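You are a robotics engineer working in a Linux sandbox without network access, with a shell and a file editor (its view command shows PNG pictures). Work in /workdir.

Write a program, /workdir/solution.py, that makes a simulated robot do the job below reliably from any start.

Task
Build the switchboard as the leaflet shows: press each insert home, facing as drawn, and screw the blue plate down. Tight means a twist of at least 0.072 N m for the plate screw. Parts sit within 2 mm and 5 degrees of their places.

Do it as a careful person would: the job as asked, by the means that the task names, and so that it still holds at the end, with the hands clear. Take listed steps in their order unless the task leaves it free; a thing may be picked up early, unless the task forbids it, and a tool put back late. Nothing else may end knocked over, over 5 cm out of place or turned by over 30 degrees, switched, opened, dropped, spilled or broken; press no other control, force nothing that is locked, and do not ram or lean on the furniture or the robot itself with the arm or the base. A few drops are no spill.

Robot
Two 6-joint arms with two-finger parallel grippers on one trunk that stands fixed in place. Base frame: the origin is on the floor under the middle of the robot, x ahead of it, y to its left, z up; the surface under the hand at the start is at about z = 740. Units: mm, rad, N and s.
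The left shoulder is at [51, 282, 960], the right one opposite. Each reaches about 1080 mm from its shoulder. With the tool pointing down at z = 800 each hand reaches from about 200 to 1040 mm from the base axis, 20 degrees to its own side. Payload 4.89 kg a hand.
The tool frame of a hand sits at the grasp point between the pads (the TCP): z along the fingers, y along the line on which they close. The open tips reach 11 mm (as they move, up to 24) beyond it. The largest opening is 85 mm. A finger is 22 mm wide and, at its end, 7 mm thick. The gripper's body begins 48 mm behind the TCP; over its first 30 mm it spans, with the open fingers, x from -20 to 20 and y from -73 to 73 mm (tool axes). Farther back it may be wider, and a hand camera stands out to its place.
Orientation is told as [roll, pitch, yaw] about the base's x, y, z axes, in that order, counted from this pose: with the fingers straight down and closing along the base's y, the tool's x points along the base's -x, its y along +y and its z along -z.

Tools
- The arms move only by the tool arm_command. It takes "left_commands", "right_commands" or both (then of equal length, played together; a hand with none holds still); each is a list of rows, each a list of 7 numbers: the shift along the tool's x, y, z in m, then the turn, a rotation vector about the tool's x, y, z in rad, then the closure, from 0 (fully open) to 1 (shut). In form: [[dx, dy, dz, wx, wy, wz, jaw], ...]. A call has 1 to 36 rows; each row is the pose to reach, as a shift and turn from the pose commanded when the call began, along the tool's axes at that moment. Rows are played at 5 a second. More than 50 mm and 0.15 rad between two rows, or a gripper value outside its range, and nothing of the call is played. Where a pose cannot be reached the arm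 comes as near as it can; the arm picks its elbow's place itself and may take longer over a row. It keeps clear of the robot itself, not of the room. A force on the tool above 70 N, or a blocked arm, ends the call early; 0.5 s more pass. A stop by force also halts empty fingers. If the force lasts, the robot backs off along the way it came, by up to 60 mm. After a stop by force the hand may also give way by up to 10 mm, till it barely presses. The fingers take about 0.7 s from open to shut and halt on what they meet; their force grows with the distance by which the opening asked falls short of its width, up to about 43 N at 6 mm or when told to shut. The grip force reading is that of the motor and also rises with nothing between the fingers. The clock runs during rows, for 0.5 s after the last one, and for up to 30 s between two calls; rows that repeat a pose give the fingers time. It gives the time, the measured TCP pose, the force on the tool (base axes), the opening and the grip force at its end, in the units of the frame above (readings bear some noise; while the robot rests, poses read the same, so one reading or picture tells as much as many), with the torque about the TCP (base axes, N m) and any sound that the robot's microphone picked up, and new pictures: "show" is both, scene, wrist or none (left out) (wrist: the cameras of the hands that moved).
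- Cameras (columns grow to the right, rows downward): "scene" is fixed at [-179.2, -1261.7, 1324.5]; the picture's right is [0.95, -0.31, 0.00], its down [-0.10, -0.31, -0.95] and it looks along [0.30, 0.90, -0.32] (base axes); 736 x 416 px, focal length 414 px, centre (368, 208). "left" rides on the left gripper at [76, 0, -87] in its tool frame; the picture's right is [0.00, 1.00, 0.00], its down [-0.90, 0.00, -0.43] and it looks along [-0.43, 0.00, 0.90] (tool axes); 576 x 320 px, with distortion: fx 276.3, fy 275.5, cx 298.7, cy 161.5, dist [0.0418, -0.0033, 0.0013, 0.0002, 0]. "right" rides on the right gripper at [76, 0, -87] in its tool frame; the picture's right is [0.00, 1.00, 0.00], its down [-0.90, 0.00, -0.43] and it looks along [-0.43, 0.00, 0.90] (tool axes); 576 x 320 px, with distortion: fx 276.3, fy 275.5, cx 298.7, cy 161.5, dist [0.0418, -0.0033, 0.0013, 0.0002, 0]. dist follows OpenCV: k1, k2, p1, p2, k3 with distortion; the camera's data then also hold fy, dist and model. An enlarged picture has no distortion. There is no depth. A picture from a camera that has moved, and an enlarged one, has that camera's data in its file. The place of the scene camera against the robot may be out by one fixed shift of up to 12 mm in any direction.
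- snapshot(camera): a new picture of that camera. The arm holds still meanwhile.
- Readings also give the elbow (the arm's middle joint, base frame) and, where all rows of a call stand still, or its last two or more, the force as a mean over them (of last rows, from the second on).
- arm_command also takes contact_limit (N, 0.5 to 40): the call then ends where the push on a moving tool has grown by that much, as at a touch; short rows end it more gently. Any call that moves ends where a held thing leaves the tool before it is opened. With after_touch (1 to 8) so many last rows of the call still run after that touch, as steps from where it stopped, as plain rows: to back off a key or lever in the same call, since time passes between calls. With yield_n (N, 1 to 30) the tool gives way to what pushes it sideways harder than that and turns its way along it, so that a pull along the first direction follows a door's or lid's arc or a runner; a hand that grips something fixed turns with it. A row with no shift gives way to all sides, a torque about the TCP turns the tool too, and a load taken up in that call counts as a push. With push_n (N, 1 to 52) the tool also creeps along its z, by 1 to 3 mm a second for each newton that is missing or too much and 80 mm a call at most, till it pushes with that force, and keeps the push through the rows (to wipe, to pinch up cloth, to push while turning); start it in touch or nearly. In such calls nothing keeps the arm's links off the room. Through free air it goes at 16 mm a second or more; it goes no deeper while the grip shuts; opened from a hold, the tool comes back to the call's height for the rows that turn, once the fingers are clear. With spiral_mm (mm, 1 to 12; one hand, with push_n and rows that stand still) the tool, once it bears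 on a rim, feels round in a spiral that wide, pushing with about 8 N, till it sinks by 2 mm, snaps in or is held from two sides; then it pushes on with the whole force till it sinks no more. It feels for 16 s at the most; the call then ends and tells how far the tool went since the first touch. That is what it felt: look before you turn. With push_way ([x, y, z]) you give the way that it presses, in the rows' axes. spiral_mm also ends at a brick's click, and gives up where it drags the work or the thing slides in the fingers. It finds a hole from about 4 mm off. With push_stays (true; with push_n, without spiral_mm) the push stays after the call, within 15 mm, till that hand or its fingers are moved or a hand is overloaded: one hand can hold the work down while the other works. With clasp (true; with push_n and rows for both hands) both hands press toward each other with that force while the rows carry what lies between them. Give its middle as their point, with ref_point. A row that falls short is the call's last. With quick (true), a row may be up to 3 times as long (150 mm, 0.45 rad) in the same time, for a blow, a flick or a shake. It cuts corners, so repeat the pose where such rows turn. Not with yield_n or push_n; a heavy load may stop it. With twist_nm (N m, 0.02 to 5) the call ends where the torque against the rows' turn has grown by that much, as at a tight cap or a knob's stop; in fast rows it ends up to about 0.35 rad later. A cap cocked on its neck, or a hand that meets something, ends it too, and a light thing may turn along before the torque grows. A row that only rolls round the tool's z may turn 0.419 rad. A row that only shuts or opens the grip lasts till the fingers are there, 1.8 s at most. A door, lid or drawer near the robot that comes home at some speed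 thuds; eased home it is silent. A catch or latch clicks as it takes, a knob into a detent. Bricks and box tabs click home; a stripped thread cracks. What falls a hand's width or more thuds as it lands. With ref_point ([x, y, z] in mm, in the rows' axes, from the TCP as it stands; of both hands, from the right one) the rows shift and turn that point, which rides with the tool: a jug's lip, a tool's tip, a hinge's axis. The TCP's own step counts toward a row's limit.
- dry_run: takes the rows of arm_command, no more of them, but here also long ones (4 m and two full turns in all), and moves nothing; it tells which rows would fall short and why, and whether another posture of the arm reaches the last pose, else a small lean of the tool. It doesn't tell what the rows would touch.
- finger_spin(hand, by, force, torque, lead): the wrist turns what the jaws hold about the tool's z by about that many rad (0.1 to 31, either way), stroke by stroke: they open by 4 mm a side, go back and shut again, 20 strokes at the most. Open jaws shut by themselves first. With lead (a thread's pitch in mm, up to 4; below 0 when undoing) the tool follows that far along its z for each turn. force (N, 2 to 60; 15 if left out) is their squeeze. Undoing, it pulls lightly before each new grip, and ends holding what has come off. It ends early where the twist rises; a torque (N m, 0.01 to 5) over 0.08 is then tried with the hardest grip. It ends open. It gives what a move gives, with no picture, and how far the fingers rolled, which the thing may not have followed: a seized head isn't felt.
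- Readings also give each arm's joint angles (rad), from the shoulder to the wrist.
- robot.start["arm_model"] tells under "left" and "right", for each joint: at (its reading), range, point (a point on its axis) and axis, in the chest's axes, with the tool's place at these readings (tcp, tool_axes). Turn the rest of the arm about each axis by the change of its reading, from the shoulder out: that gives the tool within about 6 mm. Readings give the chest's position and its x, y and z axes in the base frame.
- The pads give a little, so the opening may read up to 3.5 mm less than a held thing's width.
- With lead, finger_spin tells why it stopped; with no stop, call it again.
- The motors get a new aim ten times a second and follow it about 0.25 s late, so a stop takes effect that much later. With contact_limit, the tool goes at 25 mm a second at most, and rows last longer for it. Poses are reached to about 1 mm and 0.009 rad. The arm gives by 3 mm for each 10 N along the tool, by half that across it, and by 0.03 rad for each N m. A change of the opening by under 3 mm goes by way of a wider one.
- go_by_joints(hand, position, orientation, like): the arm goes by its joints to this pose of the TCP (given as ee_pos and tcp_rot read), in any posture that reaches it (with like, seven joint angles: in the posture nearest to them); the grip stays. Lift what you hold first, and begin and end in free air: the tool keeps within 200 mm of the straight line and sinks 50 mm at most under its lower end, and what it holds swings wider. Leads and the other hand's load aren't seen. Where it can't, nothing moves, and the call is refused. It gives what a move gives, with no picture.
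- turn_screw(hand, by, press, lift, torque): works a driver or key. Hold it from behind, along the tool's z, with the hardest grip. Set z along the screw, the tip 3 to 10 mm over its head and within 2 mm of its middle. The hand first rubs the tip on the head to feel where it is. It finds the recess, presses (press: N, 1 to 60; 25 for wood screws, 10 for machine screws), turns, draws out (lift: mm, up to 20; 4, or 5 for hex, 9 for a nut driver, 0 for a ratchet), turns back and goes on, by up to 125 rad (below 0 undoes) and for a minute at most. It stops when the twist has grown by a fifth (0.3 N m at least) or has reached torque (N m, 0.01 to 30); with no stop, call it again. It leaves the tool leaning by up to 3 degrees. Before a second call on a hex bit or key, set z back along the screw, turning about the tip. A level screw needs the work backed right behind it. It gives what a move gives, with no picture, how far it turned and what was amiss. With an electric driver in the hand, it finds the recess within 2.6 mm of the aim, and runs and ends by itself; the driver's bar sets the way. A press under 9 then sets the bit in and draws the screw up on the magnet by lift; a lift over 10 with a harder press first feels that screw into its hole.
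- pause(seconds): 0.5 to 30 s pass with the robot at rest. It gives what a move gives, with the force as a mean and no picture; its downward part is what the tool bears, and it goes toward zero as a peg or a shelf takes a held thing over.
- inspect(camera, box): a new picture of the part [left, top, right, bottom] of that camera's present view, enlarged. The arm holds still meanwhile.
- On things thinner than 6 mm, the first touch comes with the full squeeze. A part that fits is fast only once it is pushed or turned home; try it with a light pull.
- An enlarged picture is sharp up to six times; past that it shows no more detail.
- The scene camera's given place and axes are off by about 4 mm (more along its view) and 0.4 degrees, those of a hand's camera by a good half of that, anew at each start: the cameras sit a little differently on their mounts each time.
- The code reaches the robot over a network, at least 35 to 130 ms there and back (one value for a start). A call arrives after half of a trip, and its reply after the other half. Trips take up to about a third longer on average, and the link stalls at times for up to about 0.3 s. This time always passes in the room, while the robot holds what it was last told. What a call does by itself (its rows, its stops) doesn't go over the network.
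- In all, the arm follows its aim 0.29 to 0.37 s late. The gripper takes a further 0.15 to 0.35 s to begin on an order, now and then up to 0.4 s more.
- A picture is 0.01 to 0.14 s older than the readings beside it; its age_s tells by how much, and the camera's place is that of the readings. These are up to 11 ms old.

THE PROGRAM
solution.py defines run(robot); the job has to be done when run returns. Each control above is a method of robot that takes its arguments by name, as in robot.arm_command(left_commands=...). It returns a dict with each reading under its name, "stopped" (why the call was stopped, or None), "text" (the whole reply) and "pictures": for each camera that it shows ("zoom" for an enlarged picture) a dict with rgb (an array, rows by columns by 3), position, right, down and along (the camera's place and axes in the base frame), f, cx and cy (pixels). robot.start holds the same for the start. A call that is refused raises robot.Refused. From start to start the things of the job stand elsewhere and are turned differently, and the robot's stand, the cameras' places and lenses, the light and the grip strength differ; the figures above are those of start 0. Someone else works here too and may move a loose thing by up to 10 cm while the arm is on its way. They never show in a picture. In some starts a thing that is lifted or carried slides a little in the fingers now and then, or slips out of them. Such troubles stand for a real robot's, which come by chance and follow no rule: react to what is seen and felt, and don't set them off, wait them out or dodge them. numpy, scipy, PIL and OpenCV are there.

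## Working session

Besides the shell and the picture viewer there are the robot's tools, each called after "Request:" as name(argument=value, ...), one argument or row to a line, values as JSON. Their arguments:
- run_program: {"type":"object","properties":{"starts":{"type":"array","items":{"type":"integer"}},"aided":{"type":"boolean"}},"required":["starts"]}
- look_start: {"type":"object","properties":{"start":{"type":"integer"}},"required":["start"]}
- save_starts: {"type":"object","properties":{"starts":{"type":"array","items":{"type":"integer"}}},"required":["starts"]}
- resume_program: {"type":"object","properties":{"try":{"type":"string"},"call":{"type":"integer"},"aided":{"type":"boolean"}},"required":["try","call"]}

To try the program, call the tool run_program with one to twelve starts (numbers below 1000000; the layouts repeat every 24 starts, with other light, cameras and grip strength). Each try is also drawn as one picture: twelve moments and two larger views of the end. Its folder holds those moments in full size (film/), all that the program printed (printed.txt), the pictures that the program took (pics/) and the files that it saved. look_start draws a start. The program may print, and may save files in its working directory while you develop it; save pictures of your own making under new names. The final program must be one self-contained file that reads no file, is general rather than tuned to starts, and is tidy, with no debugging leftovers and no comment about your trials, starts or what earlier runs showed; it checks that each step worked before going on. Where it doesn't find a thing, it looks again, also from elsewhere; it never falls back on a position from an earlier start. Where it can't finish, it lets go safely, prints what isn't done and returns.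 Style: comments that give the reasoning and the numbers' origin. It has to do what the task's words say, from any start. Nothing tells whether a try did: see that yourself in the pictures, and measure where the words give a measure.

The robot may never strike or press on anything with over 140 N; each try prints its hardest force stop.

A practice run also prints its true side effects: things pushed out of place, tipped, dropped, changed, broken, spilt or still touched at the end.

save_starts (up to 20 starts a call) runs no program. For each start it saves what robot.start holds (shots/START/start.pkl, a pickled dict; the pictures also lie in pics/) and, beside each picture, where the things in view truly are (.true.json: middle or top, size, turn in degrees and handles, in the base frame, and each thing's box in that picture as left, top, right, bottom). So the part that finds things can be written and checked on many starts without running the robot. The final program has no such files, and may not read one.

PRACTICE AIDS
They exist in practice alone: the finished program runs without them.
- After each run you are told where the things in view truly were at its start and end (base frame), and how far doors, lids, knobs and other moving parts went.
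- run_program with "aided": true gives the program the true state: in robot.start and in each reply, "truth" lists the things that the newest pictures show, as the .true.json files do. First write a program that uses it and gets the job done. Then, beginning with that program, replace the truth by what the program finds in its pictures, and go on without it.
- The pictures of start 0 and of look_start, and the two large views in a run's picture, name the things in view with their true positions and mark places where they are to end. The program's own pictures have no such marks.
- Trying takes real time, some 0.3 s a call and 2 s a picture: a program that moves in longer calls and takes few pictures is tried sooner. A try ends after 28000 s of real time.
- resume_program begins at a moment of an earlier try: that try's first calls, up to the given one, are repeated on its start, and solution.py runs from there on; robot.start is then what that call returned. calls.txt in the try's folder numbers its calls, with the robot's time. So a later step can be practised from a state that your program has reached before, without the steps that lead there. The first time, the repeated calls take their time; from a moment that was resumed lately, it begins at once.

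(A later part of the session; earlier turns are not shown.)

Request:
run_program(
  starts=[1,4,8,10,13,21],
)

```text
start 1: the program ran to its end; ended at 602 s after 274 calls; force stops 0; side effects: none; picture: runs/036_start1/film.png
truly, at the start (base frame, mm): wooden switchboard base middle [592.0, -133.0, 757.0], turned -91.0 degrees; blue face plate middle [543.0, -389.0, 746.0], turned 1.0 degrees; three pin socket middle [682.0, 158.0, 755.0], turned -177.0 degrees; three pin socket middle [609.0, 305.0, 755.0], turned -45.0 degrees; three pin socket middle [722.0, -217.0, 755.0], turned 103.0 degrees; iron regulator middle [799.0, 10.0, 759.0], turned -22.0 degrees; fuse base middle [664.0, 26.0, 755.0], turned -78.0 degrees; red main switch middle [550.0, 158.0, 757.0], turned 6.0 degrees; cream switch middle [909.0, 206.0, 757.0], turned -12.0 degrees; cream switch middle [841.0, 208.0, 757.0], turned 100.0 degrees; cream switch middle [575.0, 221.0, 757.0], turned -94.0 degrees; green pilot lamp middle [695.0, 230.0, 756.0], turned 152.0 degrees; black charging outlet middle [605.0, 93.0, 755.0], turned -114.0 degrees; white fuse bridge middle [855.0, 160.0, 752.0], turned 150.0 degrees; plate screw middle [598.0, -277.0, 750.0], turned -112.0 degrees; plate screw middle [512.0, 82.0, 750.0], turned -143.0 degrees
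truly, at the end (base frame, mm): wooden switchboard base middle [592.0, -132.0, 757.0], turned -91.0 degrees; blue face plate middle [543.0, -389.0, 746.0], turned 1.0 degrees; three pin socket middle [682.0, 158.0, 755.0], turned -177.0 degrees; three pin socket middle [609.0, 305.0, 755.0], turned -45.0 degrees; three pin socket middle [722.0, -217.0, 755.0], turned 103.0 degrees; iron regulator middle [799.0, 10.0, 759.0], turned -22.0 degrees; fuse base middle [664.0, 26.0, 755.0], turned -78.0 degrees; red main switch middle [550.0, 158.0, 757.0], turned 6.0 degrees; cream switch middle [909.0, 206.0, 757.0], turned -12.0 degrees; cream switch middle [841.0, 208.0, 757.0], turned 100.0 degrees; cream switch middle [575.0, 221.0, 757.0], turned -94.0 degrees; green pilot lamp middle [695.0, 230.0, 756.0], turned 152.0 degrees; black charging outlet middle [605.0, 93.0, 755.0], turned -114.0 degrees; white fuse bridge middle [855.0, 160.0, 752.0], turned 150.0 degrees; plate screw middle [525.0, -245.0, 776.0], turned 84.0 degrees; plate screw middle [512.0, 82.0, 750.0], turned -143.0 degrees
557s real, 115s cpu, 195 calls, 81 views
DROP at
DONE
DROP at
DONE
DROP at
DONE

start 4: the program ran to its end; ended at 1100 s after 432 calls; force stops 0; side effects: none; picture: runs/036_start4/film.png
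truly, at the start (base frame, mm): wooden switchboard base middle [582.0, -95.0, 757.0], turned -93.0 degrees; blue face plate middle [589.0, -313.0, 746.0], turned 0.0 degrees; three pin socket middle [716.0, 106.0, 755.0], turned 170.0 degrees; three pin socket middle [487.0, 231.0, 755.0], turned -123.0 degrees; three pin socket middle [780.0, 293.0, 755.0], turned -162.0 degrees; iron regulator middle [445.0, 325.0, 759.0], turned 127.0 degrees; fuse base middle [711.0, -56.0, 755.0], turned 127.0 degrees; cream switch middle [390.0, -254.0, 757.0], turned 4.0 degrees; cream switch middle [650.0, 83.0, 757.0], turned -131.0 degrees; green pilot lamp middle [543.0, 309.0, 756.0], turned 149.0 degrees; black charging outlet middle [588.0, 197.0, 755.0], turned 12.0 degrees; white fuse bridge middle [494.0, 141.0, 752.0], turned -122.0 degrees; plate screw middle [578.0, 137.0, 750.0], turned -165.0 degrees; cross screwdriver middle [536.0, -466.0, 755.0], turned 7.0 degrees; yellow phone middle [480.0, 465.0, 748.0], turned -178.0 degrees; headset middle [635.0, 490.0, 748.0], turned -6.0 degrees
truly, at the end (base frame, mm): wooden switchboard base middle [582.0, -95.0, 757.0], turned -93.0 degrees; blue face plate middle [589.0, -313.0, 746.0], turned 0.0 degrees; three pin socket middle [716.0, 106.0, 755.0], turned 170.0 degrees; three pin socket middle [487.0, 231.0, 755.0], turned -123.0 degrees; three pin socket middle [780.0, 293.0, 755.0], turned -162.0 degrees; iron regulator middle [445.0, 325.0, 759.0], turned 127.0 degrees; fuse base middle [710.0, -55.0, 755.0], turned 129.0 degrees; red main switch middle [394.0, 244.0, 757.0], turned -29.0 degrees; cream switch middle [390.0, -254.0, 757.0], turned 4.0 degrees; cream switch middle [389.0, 66.0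, 757.0], turned 122.0 degrees; cream switch middle [650.0, 83.0, 757.0], turned -131.0 degrees; green pilot lamp middle [543.0, 309.0, 756.0], turned 149.0 degrees; black charging outlet middle [588.0, 197.0, 755.0], turned 12.0 degrees; white fuse bridge middle [494.0, 141.0, 752.0], turned -122.0 degrees; plate screw middle [468.0, 53.0, 750.0], turned -165.0 degrees; plate screw middle [578.0, 137.0, 750.0], turned -165.0 degrees
843s real, 184s cpu, 263 calls, 171 views
DROP at
FAILED
DROP at
The screw: the fingers closed to 4 mm, not 20; trying again.
The screw: the fingers closed to 4 mm, not 20; trying again.
FAILED
DROP at

start 8: the program ran to its end; ended at 582 s after 255 calls; force stops 0; side effects: none; picture: runs/036_start8/film.png
truly, at the start (base frame, mm): wooden switchboard base middle [685.0, -190.0, 757.0], turned -91.0 degrees; blue face plate middle [645.0, -430.0, 746.0], turned 0.0 degrees; three pin socket middle [727.0, 32.0, 755.0], turned 166.0 degrees; three pin socket middle [780.0, 171.0, 755.0], turned 87.0 degrees; three pin socket middle [606.0, 291.0, 755.0], turned -4.0 degrees; iron regulator middle [597.0, 87.0, 759.0], turned 100.0 degrees; fuse base middle [622.0, 22.0, 755.0], turned 92.0 degrees; red main switch middle [838.0, 79.0, 757.0], turned 134.0 degrees; cream switch middle [878.0, 14.0, 757.0], turned -26.0 degrees; cream switch middle [929.0, 111.0, 757.0], turned -8.0 degrees; cream switch middle [641.0, 152.0, 757.0], turned -53.0 degrees; green pilot lamp middle [857.0, 278.0, 756.0], turned -91.0 degrees; black charging outlet middle [550.0, -272.0, 755.0], turned 108.0 degrees; white fuse bridge middle [493.0, 61.0, 752.0], turned -7.0 degrees; plate screw middle [579.0, -192.0, 750.0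], turned 24.0 degrees; plate screw middle [790.0, 20.0, 750.0], turned 151.0 degrees
truly, at the end (base frame, mm): wooden switchboard base middle [685.0, -189.0, 757.0], turned -91.0 degrees; blue face plate middle [645.0, -430.0, 746.0], turned 0.0 degrees; three pin socket middle [727.0, 32.0, 755.0], turned 166.0 degrees; three pin socket middle [780.0, 171.0, 755.0], turned 87.0 degrees; three pin socket middle [606.0, 291.0, 755.0], turned -4.0 degrees; iron regulator middle [595.0, 79.0, 759.0], turned 99.0 degrees; fuse base middle [622.0, 22.0, 755.0], turned 92.0 degrees; red main switch middle [838.0, 79.0, 757.0], turned 134.0 degrees; cream switch middle [878.0, 14.0, 757.0], turned -26.0 degrees; cream switch middle [929.0, 111.0, 757.0], turned -8.0 degrees; cream switch middle [641.0, 152.0, 757.0], turned -53.0 degrees; green pilot lamp middle [857.0, 278.0, 756.0], turned -91.0 degrees; black charging outlet middle [550.0, -272.0, 755.0], turned 108.0 degrees; white fuse bridge middle [493.0, 61.0, 752.0], turned -7.0 degrees; plate screw middle [749.0, -304.0, 776.0], turned -132.0 degrees; plate screw middle [790.0, 20.0, 750.0], turned 151.0 degrees
534s real, 115s cpu, 180 calls, 77 views
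DROP at
The screw: the right arm stopped short (stopped in row 10 (right hand): the forc
DONE
DROP at
DONE
DROP at
DONE

start 10: the program ran to its end; ended at 712 s after 324 calls; force stops 0; side effects: none; picture: runs/036_start10/film.png
truly, at the start (base frame, mm): wooden switchboard base middle [727.0, -125.0, 757.0], turned -97.0 degrees; blue face plate middle [772.0, -373.0, 746.0], turned 7.0 degrees; three pin socket middle [565.0, 13.0, 755.0], turned -35.0 degrees; three pin socket middle [872.0, 53.0, 755.0], turned 107.0 degrees; three pin socket middle [615.0, 195.0, 755.0], turned 102.0 degrees; iron regulator middle [608.0, 122.0, 759.0], turned -165.0 degrees; fuse base middle [873.0, 281.0, 755.0], turned -109.0 degrees; red main switch middle [718.0, 87.0, 757.0], turned -22.0 degrees; cream switch middle [902.0, -187.0, 757.0], turned 84.0 degrees; cream switch middle [777.0, 142.0, 757.0], turned -147.0 degrees; cream switch middle [683.0, 252.0, 757.0], turned 76.0 degrees; green pilot lamp middle [698.0, 180.0, 756.0], turned -98.0 degrees; black charging outlet middle [786.0, 77.0, 755.0], turned 79.0 degrees; white fuse bridge middle [899.0, 137.0, 752.0], turned -147.0 degrees; plate screw middle [639.0, 58.0, 750.0], turned 110.0 degrees; plate screw middle [886.0, -131.0, 750.0], turned -104.0 degrees
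truly, at the end (base frame, mm): wooden switchboard base middle [727.0, -125.0, 757.0], turned -97.0 degrees; blue face plate middle [772.0, -373.0, 746.0], turned 7.0 degrees; three pin socket middle [565.0, 13.0, 755.0], turned -35.0 degrees; three pin socket middle [872.0, 53.0, 755.0], turned 107.0 degrees; three pin socket middle [615.0, 195.0, 755.0], turned 102.0 degrees; iron regulator middle [608.0, 122.0, 759.0], turned -165.0 degrees; fuse base middle [873.0, 281.0, 755.0], turned -109.0 degrees; red main switch middle [718.0, 87.0, 757.0], turned -22.0 degrees; cream switch middle [902.0, -187.0, 757.0], turned 84.0 degrees; cream switch middle [777.0, 142.0, 757.0], turned -147.0 degrees; cream switch middle [683.0, 252.0, 757.0], turned 76.0 degrees; green pilot lamp middle [698.0, 180.0, 756.0], turned -98.0 degrees; black charging outlet middle [786.0, 77.0, 755.0], turned 79.0 degrees; white fuse bridge middle [899.0, 137.0, 752.0], turned -147.0 degrees; plate screw middle [639.0, 58.0, 750.0], turned 110.0 degrees; plate screw middle [676.0, -4.0, 776.0], turned -160.0 degrees
628s real, 123s cpu, 230 calls, 96 views
DROP at
The screw: the fingers closed to 0 mm, not 9; trying again.
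DONE
DROP at
DONE
DROP at
DONE

start 13: the program ran to its end; ended at 998 s after 425 calls; force stops 0; side effects: none; picture: runs/036_start13/film.png
truly, at the start (base frame, mm): wooden switchboard base middle [713.0, -236.0, 757.0], turned -92.0 degrees; blue face plate middle [695.0, -492.0, 746.0], turned -8.0 degrees; three pin socket middle [786.0, 99.0, 755.0], turned -56.0 degrees; three pin socket middle [835.0, 4.0, 755.0], turned 81.0 degrees; three pin socket middle [860.0, 217.0, 755.0], turned 110.0 degrees; iron regulator middle [625.0, -17.0, 759.0], turned -178.0 degrees; fuse base middle [815.0, -67.0, 755.0], turned -161.0 degrees; red main switch middle [630.0, 131.0, 757.0], turned -173.0 degrees; cream switch middle [986.0, 88.0, 757.0], turned 82.0 degrees; cream switch middle [902.0, -170.0, 757.0], turned 133.0 degrees; cream switch middle [866.0, 133.0, 757.0], turned -20.0 degrees; green pilot lamp middle [731.0, 22.0, 756.0], turned -125.0 degrees; black charging outlet middle [554.0, -28.0, 755.0], turned 170.0 degrees; white fuse bridge middle [715.0, 106.0, 752.0], turned 100.0 degrees; plate screw middle [571.0, 132.0, 750.0], turned 142.0 degrees; plate screw middle [606.0, -296.0, 750.0], turned -65.0 degrees
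truly, at the end (base frame, mm): wooden switchboard base middle [713.0, -236.0, 757.0], turned -92.0 degrees; blue face plate middle [695.0, -492.0, 746.0], turned -8.0 degrees; three pin socket middle [786.0, 99.0, 755.0], turned -56.0 degrees; three pin socket middle [835.0, 4.0, 755.0], turned 81.0 degrees; three pin socket middle [860.0, 217.0, 755.0], turned 110.0 degrees; iron regulator middle [625.0, -17.0, 759.0], turned -178.0 degrees; red main switch middle [630.0, 131.0, 757.0], turned -173.0 degrees; cream switch middle [986.0, 88.0, 757.0], turned 82.0 degrees; cream switch middle [902.0, -170.0, 757.0], turned 133.0 degrees; cream switch middle [866.0, 133.0, 757.0], turned -20.0 degrees; green pilot lamp middle [731.0, 22.0, 756.0], turned -125.0 degrees; black charging outlet middle [554.0, -28.0, 755.0], turned 170.0 degrees; white fuse bridge middle [715.0, 106.0, 752.0], turned 100.0 degrees; plate screw middle [571.0, 132.0, 750.0], turned 142.0 degrees; plate screw middle [642.0, -347.0, 776.0], turned -160.0 degrees; plate screw middle [774.0, -352.0, 776.0], turned -24.0 degrees
817s real, 166s cpu, 280 calls, 147 views
DROP at
The screw: the fingers closed to 4 mm, not 9; trying again.
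The screw: the fingers closed to 4 mm, not 9; trying again.
The screw: the fingers closed to 4 mm, not 9; trying again.
The screw: the fingers closed to 4 mm, not 9; trying again.
The screw: the fingers closed to 4 mm, not 9; trying again.
FAILED

start 21: the program ran to its end; ended at 223 s after 95 calls; force stops 0; side effects: none; picture: runs/036_start21/film.png
truly, at the start (base frame, mm): wooden switchboard base middle [708.0, -53.0, 757.0], turned -88.0 degrees; blue face plate middle [741.0, -294.0, 746.0], turned -6.0 degrees; three pin socket middle [859.0, 438.0, 755.0], turned -141.0 degrees; three pin socket middle [785.0, 383.0, 755.0], turned 2.0 degrees; three pin socket middle [827.0, 189.0, 755.0], turned -159.0 degrees; iron regulator middle [954.0, 226.0, 759.0], turned -64.0 degrees; fuse base middle [752.0, 240.0, 755.0], turned 41.0 degrees; red main switch middle [671.0, 266.0, 757.0], turned -21.0 degrees; cream switch middle [830.0, -171.0, 757.0], turned -86.0 degrees; cream switch middle [669.0, 113.0, 757.0], turned -105.0 degrees; cream switch middle [621.0, 385.0, 757.0], turned -113.0 degrees; green pilot lamp middle [595.0, 272.0, 756.0], turned 172.0 degrees; black charging outlet middle [874.0, 19.0, 755.0], turned 163.0 degrees; white fuse bridge middle [1049.0, 240.0, 752.0], turned 34.0 degrees; plate screw middle [834.0, 68.0, 750.0], turned -43.0 degrees; plate screw middle [751.0, 158.0, 750.0], turned 55.0 degrees
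truly, at the end (base frame, mm): wooden switchboard base middle [708.0, -53.0, 757.0], turned -88.0 degrees; blue face plate middle [741.0, -294.0, 746.0], turned -6.0 degrees; three pin socket middle [785.0, 383.0, 755.0], turned 2.0 degrees; three pin socket middle [827.0, 189.0, 755.0], turned -159.0 degrees; iron regulator middle [954.0, 226.0, 759.0], turned -64.0 degrees; fuse base middle [752.0, 240.0, 755.0], turned 41.0 degrees; red main switch middle [671.0, 266.0, 757.0], turned -21.0 degrees; cream switch middle [830.0, -171.0, 757.0], turned -86.0 degrees; cream switch middle [669.0, 113.0, 757.0], turned -105.0 degrees; cream switch middle [621.0, 385.0, 757.0], turned -113.0 degrees; green pilot lamp middle [595.0, 272.0, 756.0], turned 172.0 degrees; black charging outlet middle [874.0, 19.0, 755.0], turned 163.0 degrees; white fuse bridge middle [1049.0, 240.0, 752.0], turned 34.0 degrees; plate screw middle [834.0, 68.0, 750.0], turned -43.0 degrees; plate screw middle [751.0, 158.0, 750.0], turned 55.0 degrees; plate screw middle [645.0, -169.0, 776.0], turned 158.0 degrees
213s real, 51s cpu, 64 calls, 33 views
DROP at
DONE
```

```bash
cd /workdir; for s in 1 4 8 10 13 21; do echo "=== $s"; grep -nE "DROP|DONE|FAILED|The screw|< measure|< plan|< guesses" runs/036_start$s/out.txt | sed -n '/DROP/,$p' | cut -c1-230; done
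```

```text
=== 1
38:DROP at [580.3  39.8 827.2]
59:  174    < guesses [v27 v28 v29] screw [580.3  39.8 740. ] -> [(506.4 49.1 742.2 y175.4 t81.4) (583.1 -8.9 742.2 y13.1 t81.4) (506.5 49.1 742.9 y172.2 t86.7) (506.5 49.1 742.8 y-176.8 t86.4) (506.5 49.1 742.8 y140.2 t86.2) (506
61:  206    < measure screw(506.3 49.8 742.1 y175.9 t81.4) -> 0.99 
62:  206   < plan screw [Plan(0.06 right None w9  seat(114.0 -66.0 21.0 y-50.3 t0.0)) Plan(0.06 right None w9  seat(114.0 -66.0 21.0 y129.7 t0.0)) Plan(0.20 right None w9  seat(114.0 66.0 21.0 y-84.7 t0.0)) Plan(0.20 right None w9
81:  252   < plan screw [Plan(0.06 right None w9  seat(114.0 -66.0 21.0 y-50.3 t0.0)) Plan(0.06 right None w9  seat(114.0 -66.0 21.0 y129.7 t0.0)) Plan(0.20 right None w9  seat(114.0 66.0 21.0 y-84.7 t0.0)) Plan(0.20 right None w9
105:DONE
107:  286  < plan screw [Plan(0.08 right None w9  seat(114.0 66.0 21.0 y50.3 t0.0)) Plan(0.08 right None w9  seat(114.0 66.0 21.0 y-129.7 t0.0)) Plan(0.20 right None w9  seat(114.0 66.0 21.0 y95.3 t0.0)) Plan(0.20 right None w9  s
116:DROP at [739.2 -39.2 829.1]
137:  319    < guesses [v46 v47 v48] screw [739.2 -39.1 740. ] -> [(727.4 23.4 742.2 y-68.2 t81.4) (579.5 -10.8 742.2 y0.7 t81.4) (727.4 23.5 741.1 y73.5 t80.3) (727.5 23.5 740.9 y-44.6 t78.9) (727.4 23.5 741.2 y-136.3 t80.7) (599
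139:  349    < measure screw(727.5 23.5 742.2 y-65.0 t81.4) -> 0.80 
140:  349   < plan screw [Plan(0.08 right None w9  seat(114.0 66.0 21.0 y50.3 t0.0)) Plan(0.08 right None w9  seat(114.0 66.0 21.0 y-129.7 t0.0)) Plan(0.20 right None w9  seat(114.0 66.0 21.0 y-84.7 t0.0)) Plan(0.20 right None w9 
159:  400   < plan screw [Plan(0.08 right None w9  seat(114.0 66.0 21.0 y50.3 t0.0)) Plan(0.08 right None w9  seat(114.0 66.0 21.0 y-129.7 t0.0)) Plan(0.20 right None w9  seat(114.0 66.0 21.0 y-84.7 t0.0)) Plan(0.20 right None w9 
183:DONE
185:  444  < plan screw [Plan(0.12 right None w9  seat(-114.0 -66.0 21.0 y50.3 t0.0)) Plan(0.12 right None w9  seat(-114.0 -66.0 21.0 y-129.7 t0.0)) Plan(0.21 right None w9  seat(-114.0 -66.0 21.0 y125.3 t0.0)) Plan(0.21 right Non
194:DROP at [740.6 -80.7 815.2]
215:  478    < guesses [v65 v66 v67] screw [740.6 -80.8 740. ] -> [(791.6 -114.6 742.2 y143.9 t81.4) (791.7 -114.5 741.2 y139.2 t80.4) (791.7 -114.5 741.1 y146.3 t79.8) (791.8 -114.6 741.2 y158.4 t80.7) (783.7 -106.3 740.0 y-0.0 t
217:  510    < measure screw(791.2 -114.3 742.2 y149.7 t81.4) -> 0.75 
218:  510   < plan screw [Plan(0.12 right None w9  seat(-114.0 -66.0 21.0 y50.3 t0.0)) Plan(0.12 right None w9  seat(-114.0 -66.0 21.0 y-129.7 t0.0)) Plan(0.21 right None w9  seat(-114.0 -66.0 21.0 y125.3 t0.0)) Plan(0.21 right No
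237:  555   < plan screw [Plan(0.12 right None w9  seat(-114.0 -66.0 21.0 y50.3 t0.0)) Plan(0.12 right None w9  seat(-114.0 -66.0 21.0 y-129.7 t0.0)) Plan(0.21 right None w9  seat(-114.0 -66.0 21.0 y125.3 t0.0)) Plan(0.21 right No
261:DONE
=== 4
38:DROP at [460.4  79.1 798.8]
54:  173    < guesses [v27 v28 v29] screw [460.4  79.1 740. ] -> [(605.1 33.9 742.2 y-176.5 t81.4) (400.4 85.4 742.2 y-54.4 t81.4) (479.5 139.5 742.2 y-31.8 t81.4) (485.9 134.4 740.0 y-0.0 t0.0) (591.0 30.6 740.0 y-0.0 t0.0)] 
56:  200    < measure screw(604.3 26.8 742.2 y-178.4 t81.4) -> -0.00 
58:  222    < measure screw(401.9 87.9 742.2 y-59.4 t81.4) -> -0.05 
60:  245    < measure screw(484.0 136.7 742.2 y-28.7 t81.4) -> -0.07 
71:  263    < guesses [v42 v43 v44] screw [ 460.4 -140.9  740. ] -> [(399.6 -234.6 742.2 y-179.5 t81.4) (390.3 -230.0 740.0 y-0.0 t0.0) (404.0 -234.7 742.2 y178.4 t81.4) (394.0 -229.9 740.0 y-0.0 t0.0) (372.9 -236.9 742.2 y9.1 t81
73:  290    < measure screw(399.8 -233.4 742.2 y-176.7 t81.4) -> -0.03 
75:  301    < measure screw(386.3 -231.6 740.0 y-0.0 t0.0) -> 0.25 
77:  321    < measure screw(399.5 -231.9 742.2 y-174.2 t81.4) -> -0.05 
88:  340    < guesses [v55 v56 v57] screw [680.4  79.1 740. ] -> [(598.2 26.5 742.2 y166.5 t81.4) (672.4 78.2 742.2 y-126.1 t81.4) (712.5 85.6 742.2 y-11.2 t81.4) (715.2 84.0 740.0 y-0.0 t0.0) (725.7 95.9 742.2 y65.9 t81.4) (731.6
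90:  364    < measure screw(605.5 26.9 742.2 y177.7 t81.4) -> -0.06 
92:  386    < measure screw(674.1 80.5 742.2 y-128.3 t81.4) -> -0.08 
94:  409    < measure screw(715.1 84.4 742.2 y-14.2 t81.4) -> 0.03 
105:  427    < guesses [v70 v71 v72] screw [460.4 299.1 740. ] -> [(543.3 285.7 742.2 y152.7 t81.4) (529.2 286.6 740.0 y-0.0 t0.0) (523.0 297.5 742.2 y-33.2 t81.4) (511.1 224.8 742.2 y-120.4 t81.4) (479.7 150.2 740.0 y-0.0 t0.0) (
107:  452    < measure screw(543.0 285.4 742.2 y152.4 t81.4) -> 0.09 
109:  464    < measure screw(535.7 288.9 740.0 y-0.0 t0.0) -> 0.17 
111:  484    < measure screw(522.8 297.7 742.2 y-34.3 t81.4) -> 0.14 
122:  502    < guesses [v83 v84 v85] screw [ 680.4 -140.9  740. ] -> [(682.4 -57.0 742.2 y-49.0 t81.4) (711.1 -44.1 742.2 y37.5 t81.4) (738.2 -38.4 742.2 y137.4 t81.4) (580.4 -222.2 740.0 y-0.0 t0.0)] 
124:  529    < measure screw(686.2 -56.9 742.2 y-56.2 t81.4) -> 0.01 
126:  552    < measure screw(707.6 -47.8 742.2 y41.3 t81.4) -> 0.08 
128:  573    < measure screw(732.7 -43.6 742.2 y147.2 t81.4) -> -0.12 
131:FAILED 
134:  594  < plan screw [Plan(0.05 right None w9  seat(114.0 -66.0 21.0 y-50.3 t0.0)) Plan(0.05 right None w9  seat(114.0 -66.0 21.0 y129.7 t0.0)) Plan(0.20 right None w9  seat(-114.0 -66.0 21.0 y125.3 t0.0)) Plan(0.20 right None 
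143:DROP at [ 740.8 -119.8  817.3]
164:  634    < guesses [v104 v105 v106] screw [ 740.8 -119.8  740. ] -> [(731.7 -83.8 742.2 y-53.3 t81.4) (737.4 -90.8 740.0 y-0.0 t0.0) (731.7 -83.7 740.6 y49.9 t79.1) (731.7 -83.6 740.6 y125.7 t78.8) (731.7 -83.6 740.5 y-99.4 t7
166:  666    < measure screw(732.0 -84.2 742.2 y-59.3 t81.4) -> 0.77 
167:  666   < plan screw [Plan(0.05 right None w9  seat(114.0 -66.0 21.0 y-50.3 t0.0)) Plan(0.05 right None w9  seat(114.0 -66.0 21.0 y129.7 t0.0)) Plan(0.20 right None w9  seat(-114.0 -66.0 21.0 y125.3 t0.0)) Plan(0.20 right None
176:The screw: the fingers closed to 4 mm, not 20; trying again.
189:  714    < guesses [v113 v114 v115] screw [737.5 -92.5 740. ] -> [(728.0 -79.2 742.2 y-48.4 t81.4) (727.9 -79.0 742.2 y-48.8 t81.4) (734.7 -84.1 740.0 y-0.0 t0.0) (733.8 -44.6 742.2 y132.0 t81.4) (784.8 56.8 740.0 y-0.0 t0.0) 
191:  741    < measure screw(727.8 -80.1 742.2 y-50.0 t81.4) -> 0.75 
192:  741   < plan screw [Plan(0.05 right None w9  seat(114.0 -66.0 21.0 y-50.3 t0.0)) Plan(0.05 right None w9  seat(114.0 -66.0 21.0 y129.7 t0.0)) Plan(0.20 right None w9  seat(-114.0 -66.0 21.0 y125.3 t0.0)) Plan(0.20 right None
201:The screw: the fingers closed to 4 mm, not 20; trying again.
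214:  797    < guesses [v122 v123 v124] screw [734.5 -87.8 740. ] -> [(731.4 -81.0 740.0 y-0.0 t0.0) (733.7 -83.8 742.2 y129.9 t81.4) (723.8 -33.1 742.2 y-51.3 t81.4) (817.4 -162.5 742.2 y103.4 t81.4) (736.2 -91.3 742.2 y115.5 t81
216:  812    < measure screw(733.6 -85.6 740.0 y-0.0 t0.0) -> 0.30 
218:  832    < measure screw(734.7 -85.1 742.2 y137.4 t81.4) -> 0.03 
220:  854    < measure screw(721.1 -30.9 742.2 y-50.8 t81.4) -> -0.05 
228:  872    < guesses [v135 v136 v137] screw [ 734.5 -307.8  740. ] -> [(840.0 -260.1 740.0 y-0.0 t0.0) (850.3 -247.0 742.2 y-143.0 t81.4) (813.3 -162.4 740.0 y-0.0 t0.0)] 
230:  888    < measure screw(834.0 -260.9 740.0 y-0.0 t0.0) -> 0.21 
231:  888    < measure screw(850.3 -247.0 742.2 y-143.0 t81.4) -> 0.00 
233:  896    < measure screw(818.2 -156.9 740.0 y-0.0 t0.0) -> 0.14 
249:  911    < guesses [v142 v143 v144] screw [514.5 -87.8 740. ] -> [(467.6 50.0 740.0 y-0.0 t0.0) (589.7 33.1 742.2 y-5.3 t81.4) (376.3 -239.6 742.2 y10.9 t81.4) (502.8 -167.5 740.0 y-0.0 t0.0) (467.5 39.3 742.2 y91.9 t81.4)] 
251:  932    < measure screw(467.5 52.6 740.0 y-0.0 t0.0) -> 0.43 
253:  952    < measure screw(589.8 28.1 742.2 y-11.5 t81.4) -> -0.00 
255:  974    < measure screw(376.2 -235.2 742.2 y8.8 t81.4) -> 0.02 
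258:FAILED 
261:  995  < plan screw [Plan(0.05 right None w9  seat(114.0 -66.0 21.0 y-50.3 t0.0)) Plan(0.05 right None w9  seat(114.0 -66.0 21.0 y129.7 t0.0)) Plan(0.20 right None w9  seat(-114.0 -66.0 21.0 y125.3 t0.0)) Plan(0.20 right None 
270:DROP at [ 740.3 -158.8  804. ]
286: 1034    < guesses [v161 v162 v163] screw [ 740.3 -158.8  740. ] -> [(741.1 -159.2 740.0 y-0.0 t0.0) (876.9 -16.7 740.0 y-0.0 t0.0) (735.0 -84.6 742.2 y134.4 t81.4) (732.5 -156.4 742.2 y-24.5 t81.4) (824.9 -216.0 742.2 y103.7 
288: 1048    < measure screw(740.9 -159.0 740.0 y-0.0 t0.0) -> 0.83 
289: 1048   < plan screw [Plan(0.05 right None w9  seat(114.0 -66.0 21.0 y-50.3 t0.0)) Plan(0.05 right None w9  seat(114.0 -66.0 21.0 y129.7 t0.0)) Plan(0.20 right None w9  seat(-114.0 -66.0 21.0 y125.3 t0.0)) Plan(0.20 right None
313:DONE
=== 8
40:DROP at [538.1 -40.9 822.1]
61:  177    < guesses [v27 v28 v29] screw [538.2 -40.9 740. ] -> [(538.9 -38.8 742.2 y73.9 t81.4) (542.3 -27.4 740.0 y-0.0 t0.0) (538.9 -38.8 741.1 y73.0 t81.9) (538.9 -38.8 741.3 y-54.8 t83.0) (538.9 -38.8 741.4 y85.9 t83.9) (538
63:  209    < measure screw(538.9 -39.1 742.2 y69.3 t81.4) -> 0.74 
64:  209   < plan screw [Plan(0.07 right None w9  seat(114.0 66.0 21.0 y50.3 t0.0)) Plan(0.07 right None w9  seat(114.0 66.0 21.0 y-129.7 t0.0)) Plan(0.20 right None w9  seat(-114.0 -66.0 21.0 y-69.7 t0.0)) Plan(0.20 right None w9
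68:The screw: the right arm stopped short (stopped in row 10 (right hand): the force on the tool changed by as much as was asked; the commanded pose now lies on the row's line, as far along as the tool got); trying again.
86:  252    < guesses [v35 v36 v37] screw [542.7 -28.  740. ] -> [(538.8 -38.8 742.2 y73.8 t81.4) (538.9 -38.8 740.5 y69.1 t79.2) (541.4 -28.6 740.0 y-0.0 t0.0) (538.9 -38.9 740.8 y95.5 t81.0) (538.9 -38.8 740.7 y42.0 t80.1) (538.
88:  283    < measure screw(539.1 -38.2 742.2 y68.4 t81.4) -> 0.74 
89:  283   < plan screw [Plan(0.07 right None w9  seat(114.0 66.0 21.0 y50.3 t0.0)) Plan(0.07 right None w9  seat(114.0 66.0 21.0 y-129.7 t0.0)) Plan(0.20 right None w9  seat(-114.0 -66.0 21.0 y110.3 t0.0)) Plan(0.20 right None w9
108:  333   < plan screw [Plan(0.07 right None w9  seat(114.0 66.0 21.0 y50.3 t0.0)) Plan(0.07 right None w9  seat(114.0 66.0 21.0 y-129.7 t0.0)) Plan(0.20 right None w9  seat(-114.0 -66.0 21.0 y110.3 t0.0)) Plan(0.20 right None w
132:DONE
134:  378  < plan screw [Plan(0.07 right None w9  seat(114.0 -66.0 21.0 y-50.3 t0.0)) Plan(0.07 right None w9  seat(114.0 -66.0 21.0 y129.7 t0.0)) Plan(0.20 right None w9  seat(-114.0 -66.0 21.0 y-69.7 t0.0)) Plan(0.20 right None 
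143:DROP at [540.4 -40.3 790.1]
164:  413    < guesses [v54 v55 v56] screw [540.4 -40.3 740. ] -> [(540.8 -41.5 740.0 y-0.0 t0.0) (546.7 -47.6 742.2 y132.3 t81.4) (481.3 83.5 742.2 y-91.4 t81.4) (497.3 42.1 742.2 y163.1 t81.4) (602.1 5.6 742.2 y99.6 t81.4) (490.
166:  433    < measure screw(540.9 -41.6 740.0 y-0.0 t0.0) -> 0.87 
167:  433   < plan screw [Plan(0.07 right None w9  seat(114.0 -66.0 21.0 y-50.3 t0.0)) Plan(0.07 right None w9  seat(114.0 -66.0 21.0 y129.7 t0.0)) Plan(0.20 right None w9  seat(-114.0 -66.0 21.0 y110.3 t0.0)) Plan(0.20 right None
191:DONE
193:  478  < plan screw [Plan(0.10 right None w9  seat(-114.0 -66.0 21.0 y50.3 t0.0)) Plan(0.10 right None w9  seat(-114.0 -66.0 21.0 y-129.7 t0.0)) Plan(0.20 right None w9  seat(-114.0 -66.0 21.0 y110.3 t0.0)) Plan(0.20 right Non
202:DROP at [541.9   0.4 799.5]
218:  513    < guesses [v67 v68 v69] screw [541.9   0.4 740. ] -> [(542.7 -1.1 740.0 y-0.0 t0.0) (681.1 -64.0 742.2 y11.1 t81.4) (549.8 -4.1 742.2 y159.1 t81.4) (601.2 9.8 742.2 y95.2 t81.4) (500.9 60.3 740.0 y-0.0 t0.0) (688.9 -6
220:  528    < measure screw(543.0 -1.1 740.0 y-0.0 t0.0) -> 0.77 
221:  528   < plan screw [Plan(0.10 right None w9  seat(-114.0 -66.0 21.0 y50.3 t0.0)) Plan(0.10 right None w9  seat(-114.0 -66.0 21.0 y-129.7 t0.0)) Plan(0.20 right None w9  seat(-114.0 -66.0 21.0 y-69.7 t0.0)) Plan(0.20 right No
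245:DONE
=== 10
41:DROP at [ 579.6 -281.7  820. ]
62:  179    < guesses [v27 v28 v29] screw [ 579.5 -281.8  740. ] -> [(586.1 -282.9 742.2 y-76.1 t81.4) (587.6 -288.1 740.0 y-0.0 t0.0) (586.1 -283.0 740.1 y103.2 t78.7) (586.1 -283.0 740.1 y-73.6 t78.2) (586.1 -283.0 740.1 y-0.8 t
64:  212    < measure screw(586.0 -283.4 742.2 y-72.7 t81.4) -> 0.62 
66:  224    < measure screw(586.4 -284.7 740.0 y-0.0 t0.0) -> 0.32 
68:  243    < measure screw(587.8 -304.4 742.2 y92.1 t81.4) -> 0.74 
69:  243   < plan screw [Plan(0.05 right None w9  seat(114.0 -66.0 21.0 y-50.3 t0.0)) Plan(0.05 right None w9  seat(114.0 -66.0 21.0 y129.7 t0.0)) Plan(0.20 right None w9  seat(114.0 -66.0 21.0 y99.7 t0.0)) Plan(0.20 right None w9
78:The screw: the fingers closed to 0 mm, not 9; trying again.
96:  290    < guesses [v42 v43 v44] screw [ 587.5 -289.6  740. ] -> [(586.7 -282.9 742.2 y-77.8 t81.4) (588.8 -292.8 740.0 y-0.0 t0.0) (586.7 -283.1 742.8 y-143.7 t94.7) (586.9 -283.0 740.6 y102.1 t78.7) (613.7 -217.2 740.0 y-0.0 
98:  320    < measure screw(586.9 -283.8 742.2 y-81.0 t81.4) -> 0.68 
99:  320   < plan screw [Plan(0.05 right None w9  seat(114.0 -66.0 21.0 y-50.3 t0.0)) Plan(0.05 right None w9  seat(114.0 -66.0 21.0 y129.7 t0.0)) Plan(0.20 right None w9  seat(114.0 -66.0 21.0 y99.7 t0.0)) Plan(0.20 right None w9
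118:  374   < plan screw [Plan(0.05 right None w9  seat(114.0 -66.0 21.0 y-50.3 t0.0)) Plan(0.05 right None w9  seat(114.0 -66.0 21.0 y129.7 t0.0)) Plan(0.20 right None w9  seat(114.0 -66.0 21.0 y99.7 t0.0)) Plan(0.20 right None w
142:DONE
144:  417  < plan screw [Plan(0.09 right None w9  seat(114.0 66.0 21.0 y50.3 t0.0)) Plan(0.09 right None w9  seat(114.0 66.0 21.0 y-129.7 t0.0)) Plan(0.21 right None w9  seat(-114.0 -66.0 21.0 y125.3 t0.0)) Plan(0.21 right None w9
153:DROP at [ 579.6 -281.   828.9]
169:  449    < guesses [v61 v62 v63] screw [ 579.6 -281.   740. ] -> [(580.8 -208.9 742.2 y-89.7 t81.4) (580.8 -208.2 742.2 y-89.9 t81.4) (579.3 -227.3 740.0 y-0.0 t0.0) (583.0 -232.4 742.2 y97.1 t81.4) (647.3 -243.1 742.2 y-12.6 
171:  476    < measure screw(581.4 -208.0 742.1 y-95.4 t81.4) -> 0.64 
173:  488    < measure screw(579.1 -222.2 740.0 y-0.0 t0.0) -> 0.28 
175:  508    < measure screw(584.0 -230.4 742.2 y99.5 t81.4) -> 0.15 
176:  508   < plan screw [Plan(0.09 right None w9  seat(114.0 66.0 21.0 y50.3 t0.0)) Plan(0.09 right None w9  seat(114.0 66.0 21.0 y-129.7 t0.0)) Plan(0.21 right None w9  seat(-114.0 -66.0 21.0 y125.3 t0.0)) Plan(0.21 right None w
195:  559   < plan screw [Plan(0.09 right None w9  seat(114.0 66.0 21.0 y50.3 t0.0)) Plan(0.09 right None w9  seat(114.0 66.0 21.0 y-129.7 t0.0)) Plan(0.21 right None w9  seat(-114.0 -66.0 21.0 y125.3 t0.0)) Plan(0.21 right None w
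219:DONE
221:  606  < plan screw [Plan(0.12 right None w9  seat(-114.0 -66.0 21.0 y50.3 t0.0)) Plan(0.12 right None w9  seat(-114.0 -66.0 21.0 y-129.7 t0.0)) Plan(0.21 right None w9  seat(-114.0 -66.0 21.0 y125.3 t0.0)) Plan(0.21 right Non
230:DROP at [ 861.1 -120.6  817. ]
246:  640    < guesses [v86 v87 v88] screw [ 861.1 -120.7  740. ] -> [(860.9 -120.5 740.0 y-0.0 t0.0) (881.0 -191.2 742.2 y85.6 t81.4) (857.9 -120.1 742.2 y-19.0 t81.4) (880.7 -198.6 742.2 y88.3 t81.4) (816.4 -54.7 740.0 y-0.0 t0.
248:  655    < measure screw(860.7 -120.2 740.0 y-0.0 t0.0) -> 0.87 
249:  655   < plan screw [Plan(0.12 right None w9  seat(-114.0 -66.0 21.0 y50.3 t0.0)) Plan(0.12 right None w9  seat(-114.0 -66.0 21.0 y-129.7 t0.0)) Plan(0.21 right None w9  seat(-114.0 -66.0 21.0 y125.3 t0.0)) Plan(0.21 right No
274:DONE
=== 13
43:DROP at [ 859.3 -241.1  817.6]
59:  195    < guesses [v31 v32 v33] screw [ 859.3 -241.1  740. ] -> [(879.6 -174.4 742.2 y-54.4 t81.4) (882.2 -186.5 740.0 y-0.0 t0.0) (849.5 -271.5 740.0 y-0.0 t0.0) (877.4 -170.7 742.2 y-58.4 t81.4) (849.9 -262.5 742.2 y-67.6 t8
61:  222    < measure screw(879.0 -174.7 742.2 y-49.2 t81.4) -> 0.03 
63:  234    < measure screw(879.9 -179.0 740.0 y-0.0 t0.0) -> 0.29 
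65:  242    < measure screw(854.1 -271.6 740.0 y-0.0 t0.0) -> 0.51 
66:  242   < plan screw [Plan(0.06 right None w9  seat(114.0 66.0 21.0 y50.3 t0.0)) Plan(0.06 right None w9  seat(114.0 66.0 21.0 y-129.7 t0.0)) Plan(0.20 right None w9  seat(114.0 -66.0 21.0 y-95.3 t0.0)) Plan(0.20 right None w9 
75:The screw: the fingers closed to 4 mm, not 9; trying again.
88:  275    < guesses [v44 v45 v46] screw [ 853.6 -271.5  740. ] -> [(878.9 -175.3 742.2 y-49.3 t81.4) (854.8 -267.9 740.0 y-0.0 t0.0) (854.6 -261.8 742.2 y-98.4 t81.4) (876.1 -171.8 742.2 y-51.4 t81.4) (898.3 -194.1 742.2 y142.0 
90:  301    < measure screw(879.1 -174.5 742.2 y-50.7 t81.4) -> 0.01 
92:  312    < measure screw(853.6 -272.4 740.0 y-0.0 t0.0) -> 0.61 
94:  332    < measure screw(855.8 -259.4 742.2 y-100.4 t81.4) -> 0.08 
95:  332   < plan screw [Plan(0.06 right None w9  seat(114.0 66.0 21.0 y50.3 t0.0)) Plan(0.06 right None w9  seat(114.0 66.0 21.0 y-129.7 t0.0)) Plan(0.20 right None w9  seat(114.0 -66.0 21.0 y-95.3 t0.0)) Plan(0.20 right None w9 
104:The screw: the fingers closed to 4 mm, not 9; trying again.
117:  369    < guesses [v59 v60 v61] screw [ 853.4 -271.7  740. ] -> [(879.3 -175.0 742.2 y-51.2 t81.4) (854.9 -269.0 740.0 y-0.0 t0.0) (954.7 -406.4 742.2 y-96.4 t81.4) (895.6 -192.1 742.2 y139.3 t81.4) (851.7 -279.2 742.2 y75.2 
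119:  394    < measure screw(879.1 -174.7 742.2 y-50.5 t81.4) -> -0.02 
121:  406    < measure screw(854.0 -272.6 740.0 y-0.0 t0.0) -> 0.56 
123:  420    < measure screw(955.6 -406.7 742.2 y-95.6 t81.4) -> -0.13 
124:  420   < plan screw [Plan(0.06 right None w9  seat(114.0 66.0 21.0 y50.3 t0.0)) Plan(0.06 right None w9  seat(114.0 66.0 21.0 y-129.7 t0.0)) Plan(0.20 right None w9  seat(114.0 -66.0 21.0 y84.7 t0.0)) Plan(0.20 right None w9 
133:The screw: the fingers closed to 4 mm, not 9; trying again.
146:  456    < guesses [v72 v73 v74] screw [ 854. -272.  740.] -> [(895.0 -191.5 742.2 y139.4 t81.4) (856.0 -268.3 740.0 y-0.0 t0.0) (969.8 -131.1 742.2 y99.6 t81.4) (879.2 -174.9 742.2 y-52.0 t81.4) (966.2 -122.9 740.0 y-0.0 t0.0
148:  481    < measure screw(894.9 -191.6 742.2 y137.3 t81.4) -> 0.02 
150:  493    < measure screw(854.2 -271.5 740.0 y-0.0 t0.0) -> 0.47 
152:  498    < measure screw(970.4 -129.9 742.2 y97.5 t81.4) -> 0.18 
153:  498   < plan screw [Plan(0.06 right None w9  seat(114.0 66.0 21.0 y50.3 t0.0)) Plan(0.06 right None w9  seat(114.0 66.0 21.0 y-129.7 t0.0)) Plan(0.20 right None w9  seat(114.0 -66.0 21.0 y-95.3 t0.0)) Plan(0.20 right None w9
162:The screw: the fingers closed to 4 mm, not 9; trying again.
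175:  528    < guesses [v84 v85 v86] screw [ 853.7 -271.   740. ] -> [(877.9 -174.9 742.2 y-49.1 t81.4) (856.4 -275.1 740.0 y-0.0 t0.0) (894.6 -192.1 742.2 y135.7 t81.4) (882.9 -186.7 740.0 y-0.0 t0.0) (877.8 -170.0 742.2 y-63.9 t
177:  555    < measure screw(879.1 -174.8 742.2 y-50.8 t81.4) -> -0.02 
179:  567    < measure screw(854.7 -271.2 740.0 y-0.0 t0.0) -> 0.53 
181:  587    < measure screw(895.1 -191.8 742.2 y135.8 t81.4) -> -0.00 
182:  587   < plan screw [Plan(0.06 right None w9  seat(114.0 66.0 21.0 y50.3 t0.0)) Plan(0.06 right None w9  seat(114.0 66.0 21.0 y-129.7 t0.0)) Plan(0.20 right None w9  seat(114.0 -66.0 21.0 y84.7 t0.0)) Plan(0.20 right None w9 
191:The screw: the fingers closed to 4 mm, not 9; trying again.
196:FAILED 
199:  624  < plan screw [Plan(0.06 right None w9  seat(114.0 66.0 21.0 y50.3 t0.0)) Plan(0.06 right None w9  seat(114.0 66.0 21.0 y-129.7 t0.0)) Plan(0.20 right None w9  seat(114.0 -66.0 21.0 y84.7 t0.0)) Plan(0.20 right None w9  
208:DROP at [ 860.4 -280.1  806.9]
224:  658    < guesses [v105 v106 v107] screw [ 860.4 -280.1  740. ] -> [(860.6 -279.8 740.0 y-0.0 t0.0) (878.5 -175.3 742.2 y-49.9 t81.4) (851.4 -266.7 742.2 y-55.4 t81.4) (883.1 -187.2 740.0 y-0.0 t0.0) (864.4 -287.4 742.2 y114.
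226:  674    < measure screw(860.4 -279.6 740.0 y-0.0 t0.0) -> 0.88 
227:  674   < plan screw [Plan(0.06 right None w9  seat(114.0 66.0 21.0 y50.3 t0.0)) Plan(0.06 right None w9  seat(114.0 66.0 21.0 y-129.7 t0.0)) Plan(0.20 right None w9  seat(114.0 -66.0 21.0 y84.7 t0.0)) Plan(0.20 right None w9 
250:DONE
252:  717  < plan screw [Plan(0.08 right None w9  seat(114.0 -66.0 21.0 y-50.3 t0.0)) Plan(0.08 right None w9  seat(114.0 -66.0 21.0 y129.7 t0.0)) Plan(0.20 right None w9  seat(114.0 -66.0 21.0 y-95.3 t0.0)) Plan(0.20 right None w
261:DROP at [ 899.2 -240.5  793.7]
282:  753    < guesses [v118 v119 v120] screw [ 899.1 -240.5  740. ] -> [(906.4 -274.9 742.2 y-85.0 t81.4) (907.1 -280.2 740.0 y-0.0 t0.0) (853.6 -275.8 740.0 y-0.0 t0.0) (906.4 -275.0 741.2 y-82.8 t80.0) (906.4 -274.9 741.2 y96.1
284:  786    < measure screw(906.5 -275.7 742.2 y-87.7 t81.4) -> 0.74 
285:  786   < plan screw [Plan(0.08 right None w9  seat(114.0 -66.0 21.0 y-50.3 t0.0)) Plan(0.08 right None w9  seat(114.0 -66.0 21.0 y129.7 t0.0)) Plan(0.20 right None w9  seat(114.0 -66.0 21.0 y84.7 t0.0)) Plan(0.20 right None w
294:The screw: the fingers closed to 4 mm, not 20; trying again.
312:  830    < guesses [v127 v128 v129] screw [ 906.6 -285.3  740. ] -> [(904.5 -269.3 742.2 y-81.8 t81.4) (904.5 -269.4 740.8 y-82.9 t77.6) (904.5 -269.4 740.7 y-2.6 t77.1) (904.5 -269.4 740.8 y160.2 t77.4) (904.5 -269.4 740.8 y9
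314:  863    < measure screw(904.4 -268.8 742.1 y-79.2 t81.4) -> 0.88 
315:  863   < plan screw [Plan(0.08 right None w9  seat(114.0 -66.0 21.0 y-50.3 t0.0)) Plan(0.08 right None w9  seat(114.0 -66.0 21.0 y129.7 t0.0)) Plan(0.20 right None w9  seat(114.0 -66.0 21.0 y-95.3 t0.0)) Plan(0.20 right None 
334:  910   < plan screw [Plan(0.08 right None w9  seat(114.0 -66.0 21.0 y-50.3 t0.0)) Plan(0.08 right None w9  seat(114.0 -66.0 21.0 y129.7 t0.0)) Plan(0.20 right None w9  seat(114.0 -66.0 21.0 y-95.3 t0.0)) Plan(0.20 right None 
353:  955   < plan screw [Plan(0.08 right None w9  seat(114.0 -66.0 21.0 y-50.3 t0.0)) Plan(0.08 right None w9  seat(114.0 -66.0 21.0 y129.7 t0.0)) Plan(0.20 right None w9  seat(114.0 -66.0 21.0 y-95.3 t0.0)) Plan(0.20 right None 
376:DONE
=== 21
38:DROP at [578.3 159.2 815.3]
54:  156    < guesses [v23 v24 v25] screw [578.3 159.2 740. ] -> [(578.5 159.1 740.0 y-0.0 t0.0) (580.2 253.6 742.2 y-11.8 t81.4) (720.9 73.7 742.2 y178.8 t81.4) (589.4 247.1 740.0 y-0.0 t0.0) (584.9 153.3 742.2 y132.5 t81.4)] 
56:  171    < measure screw(578.5 159.3 740.0 y-0.0 t0.0) -> 0.80 
57:  171   < plan screw [Plan(0.05 right None w9  seat(114.0 -66.0 21.0 y-50.3 t0.0)) Plan(0.05 right None w9  seat(114.0 -66.0 21.0 y129.7 t0.0)) Plan(0.20 right None w9  seat(114.0 -66.0 21.0 y99.7 t0.0)) Plan(0.20 right None w9
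81:DONE
```

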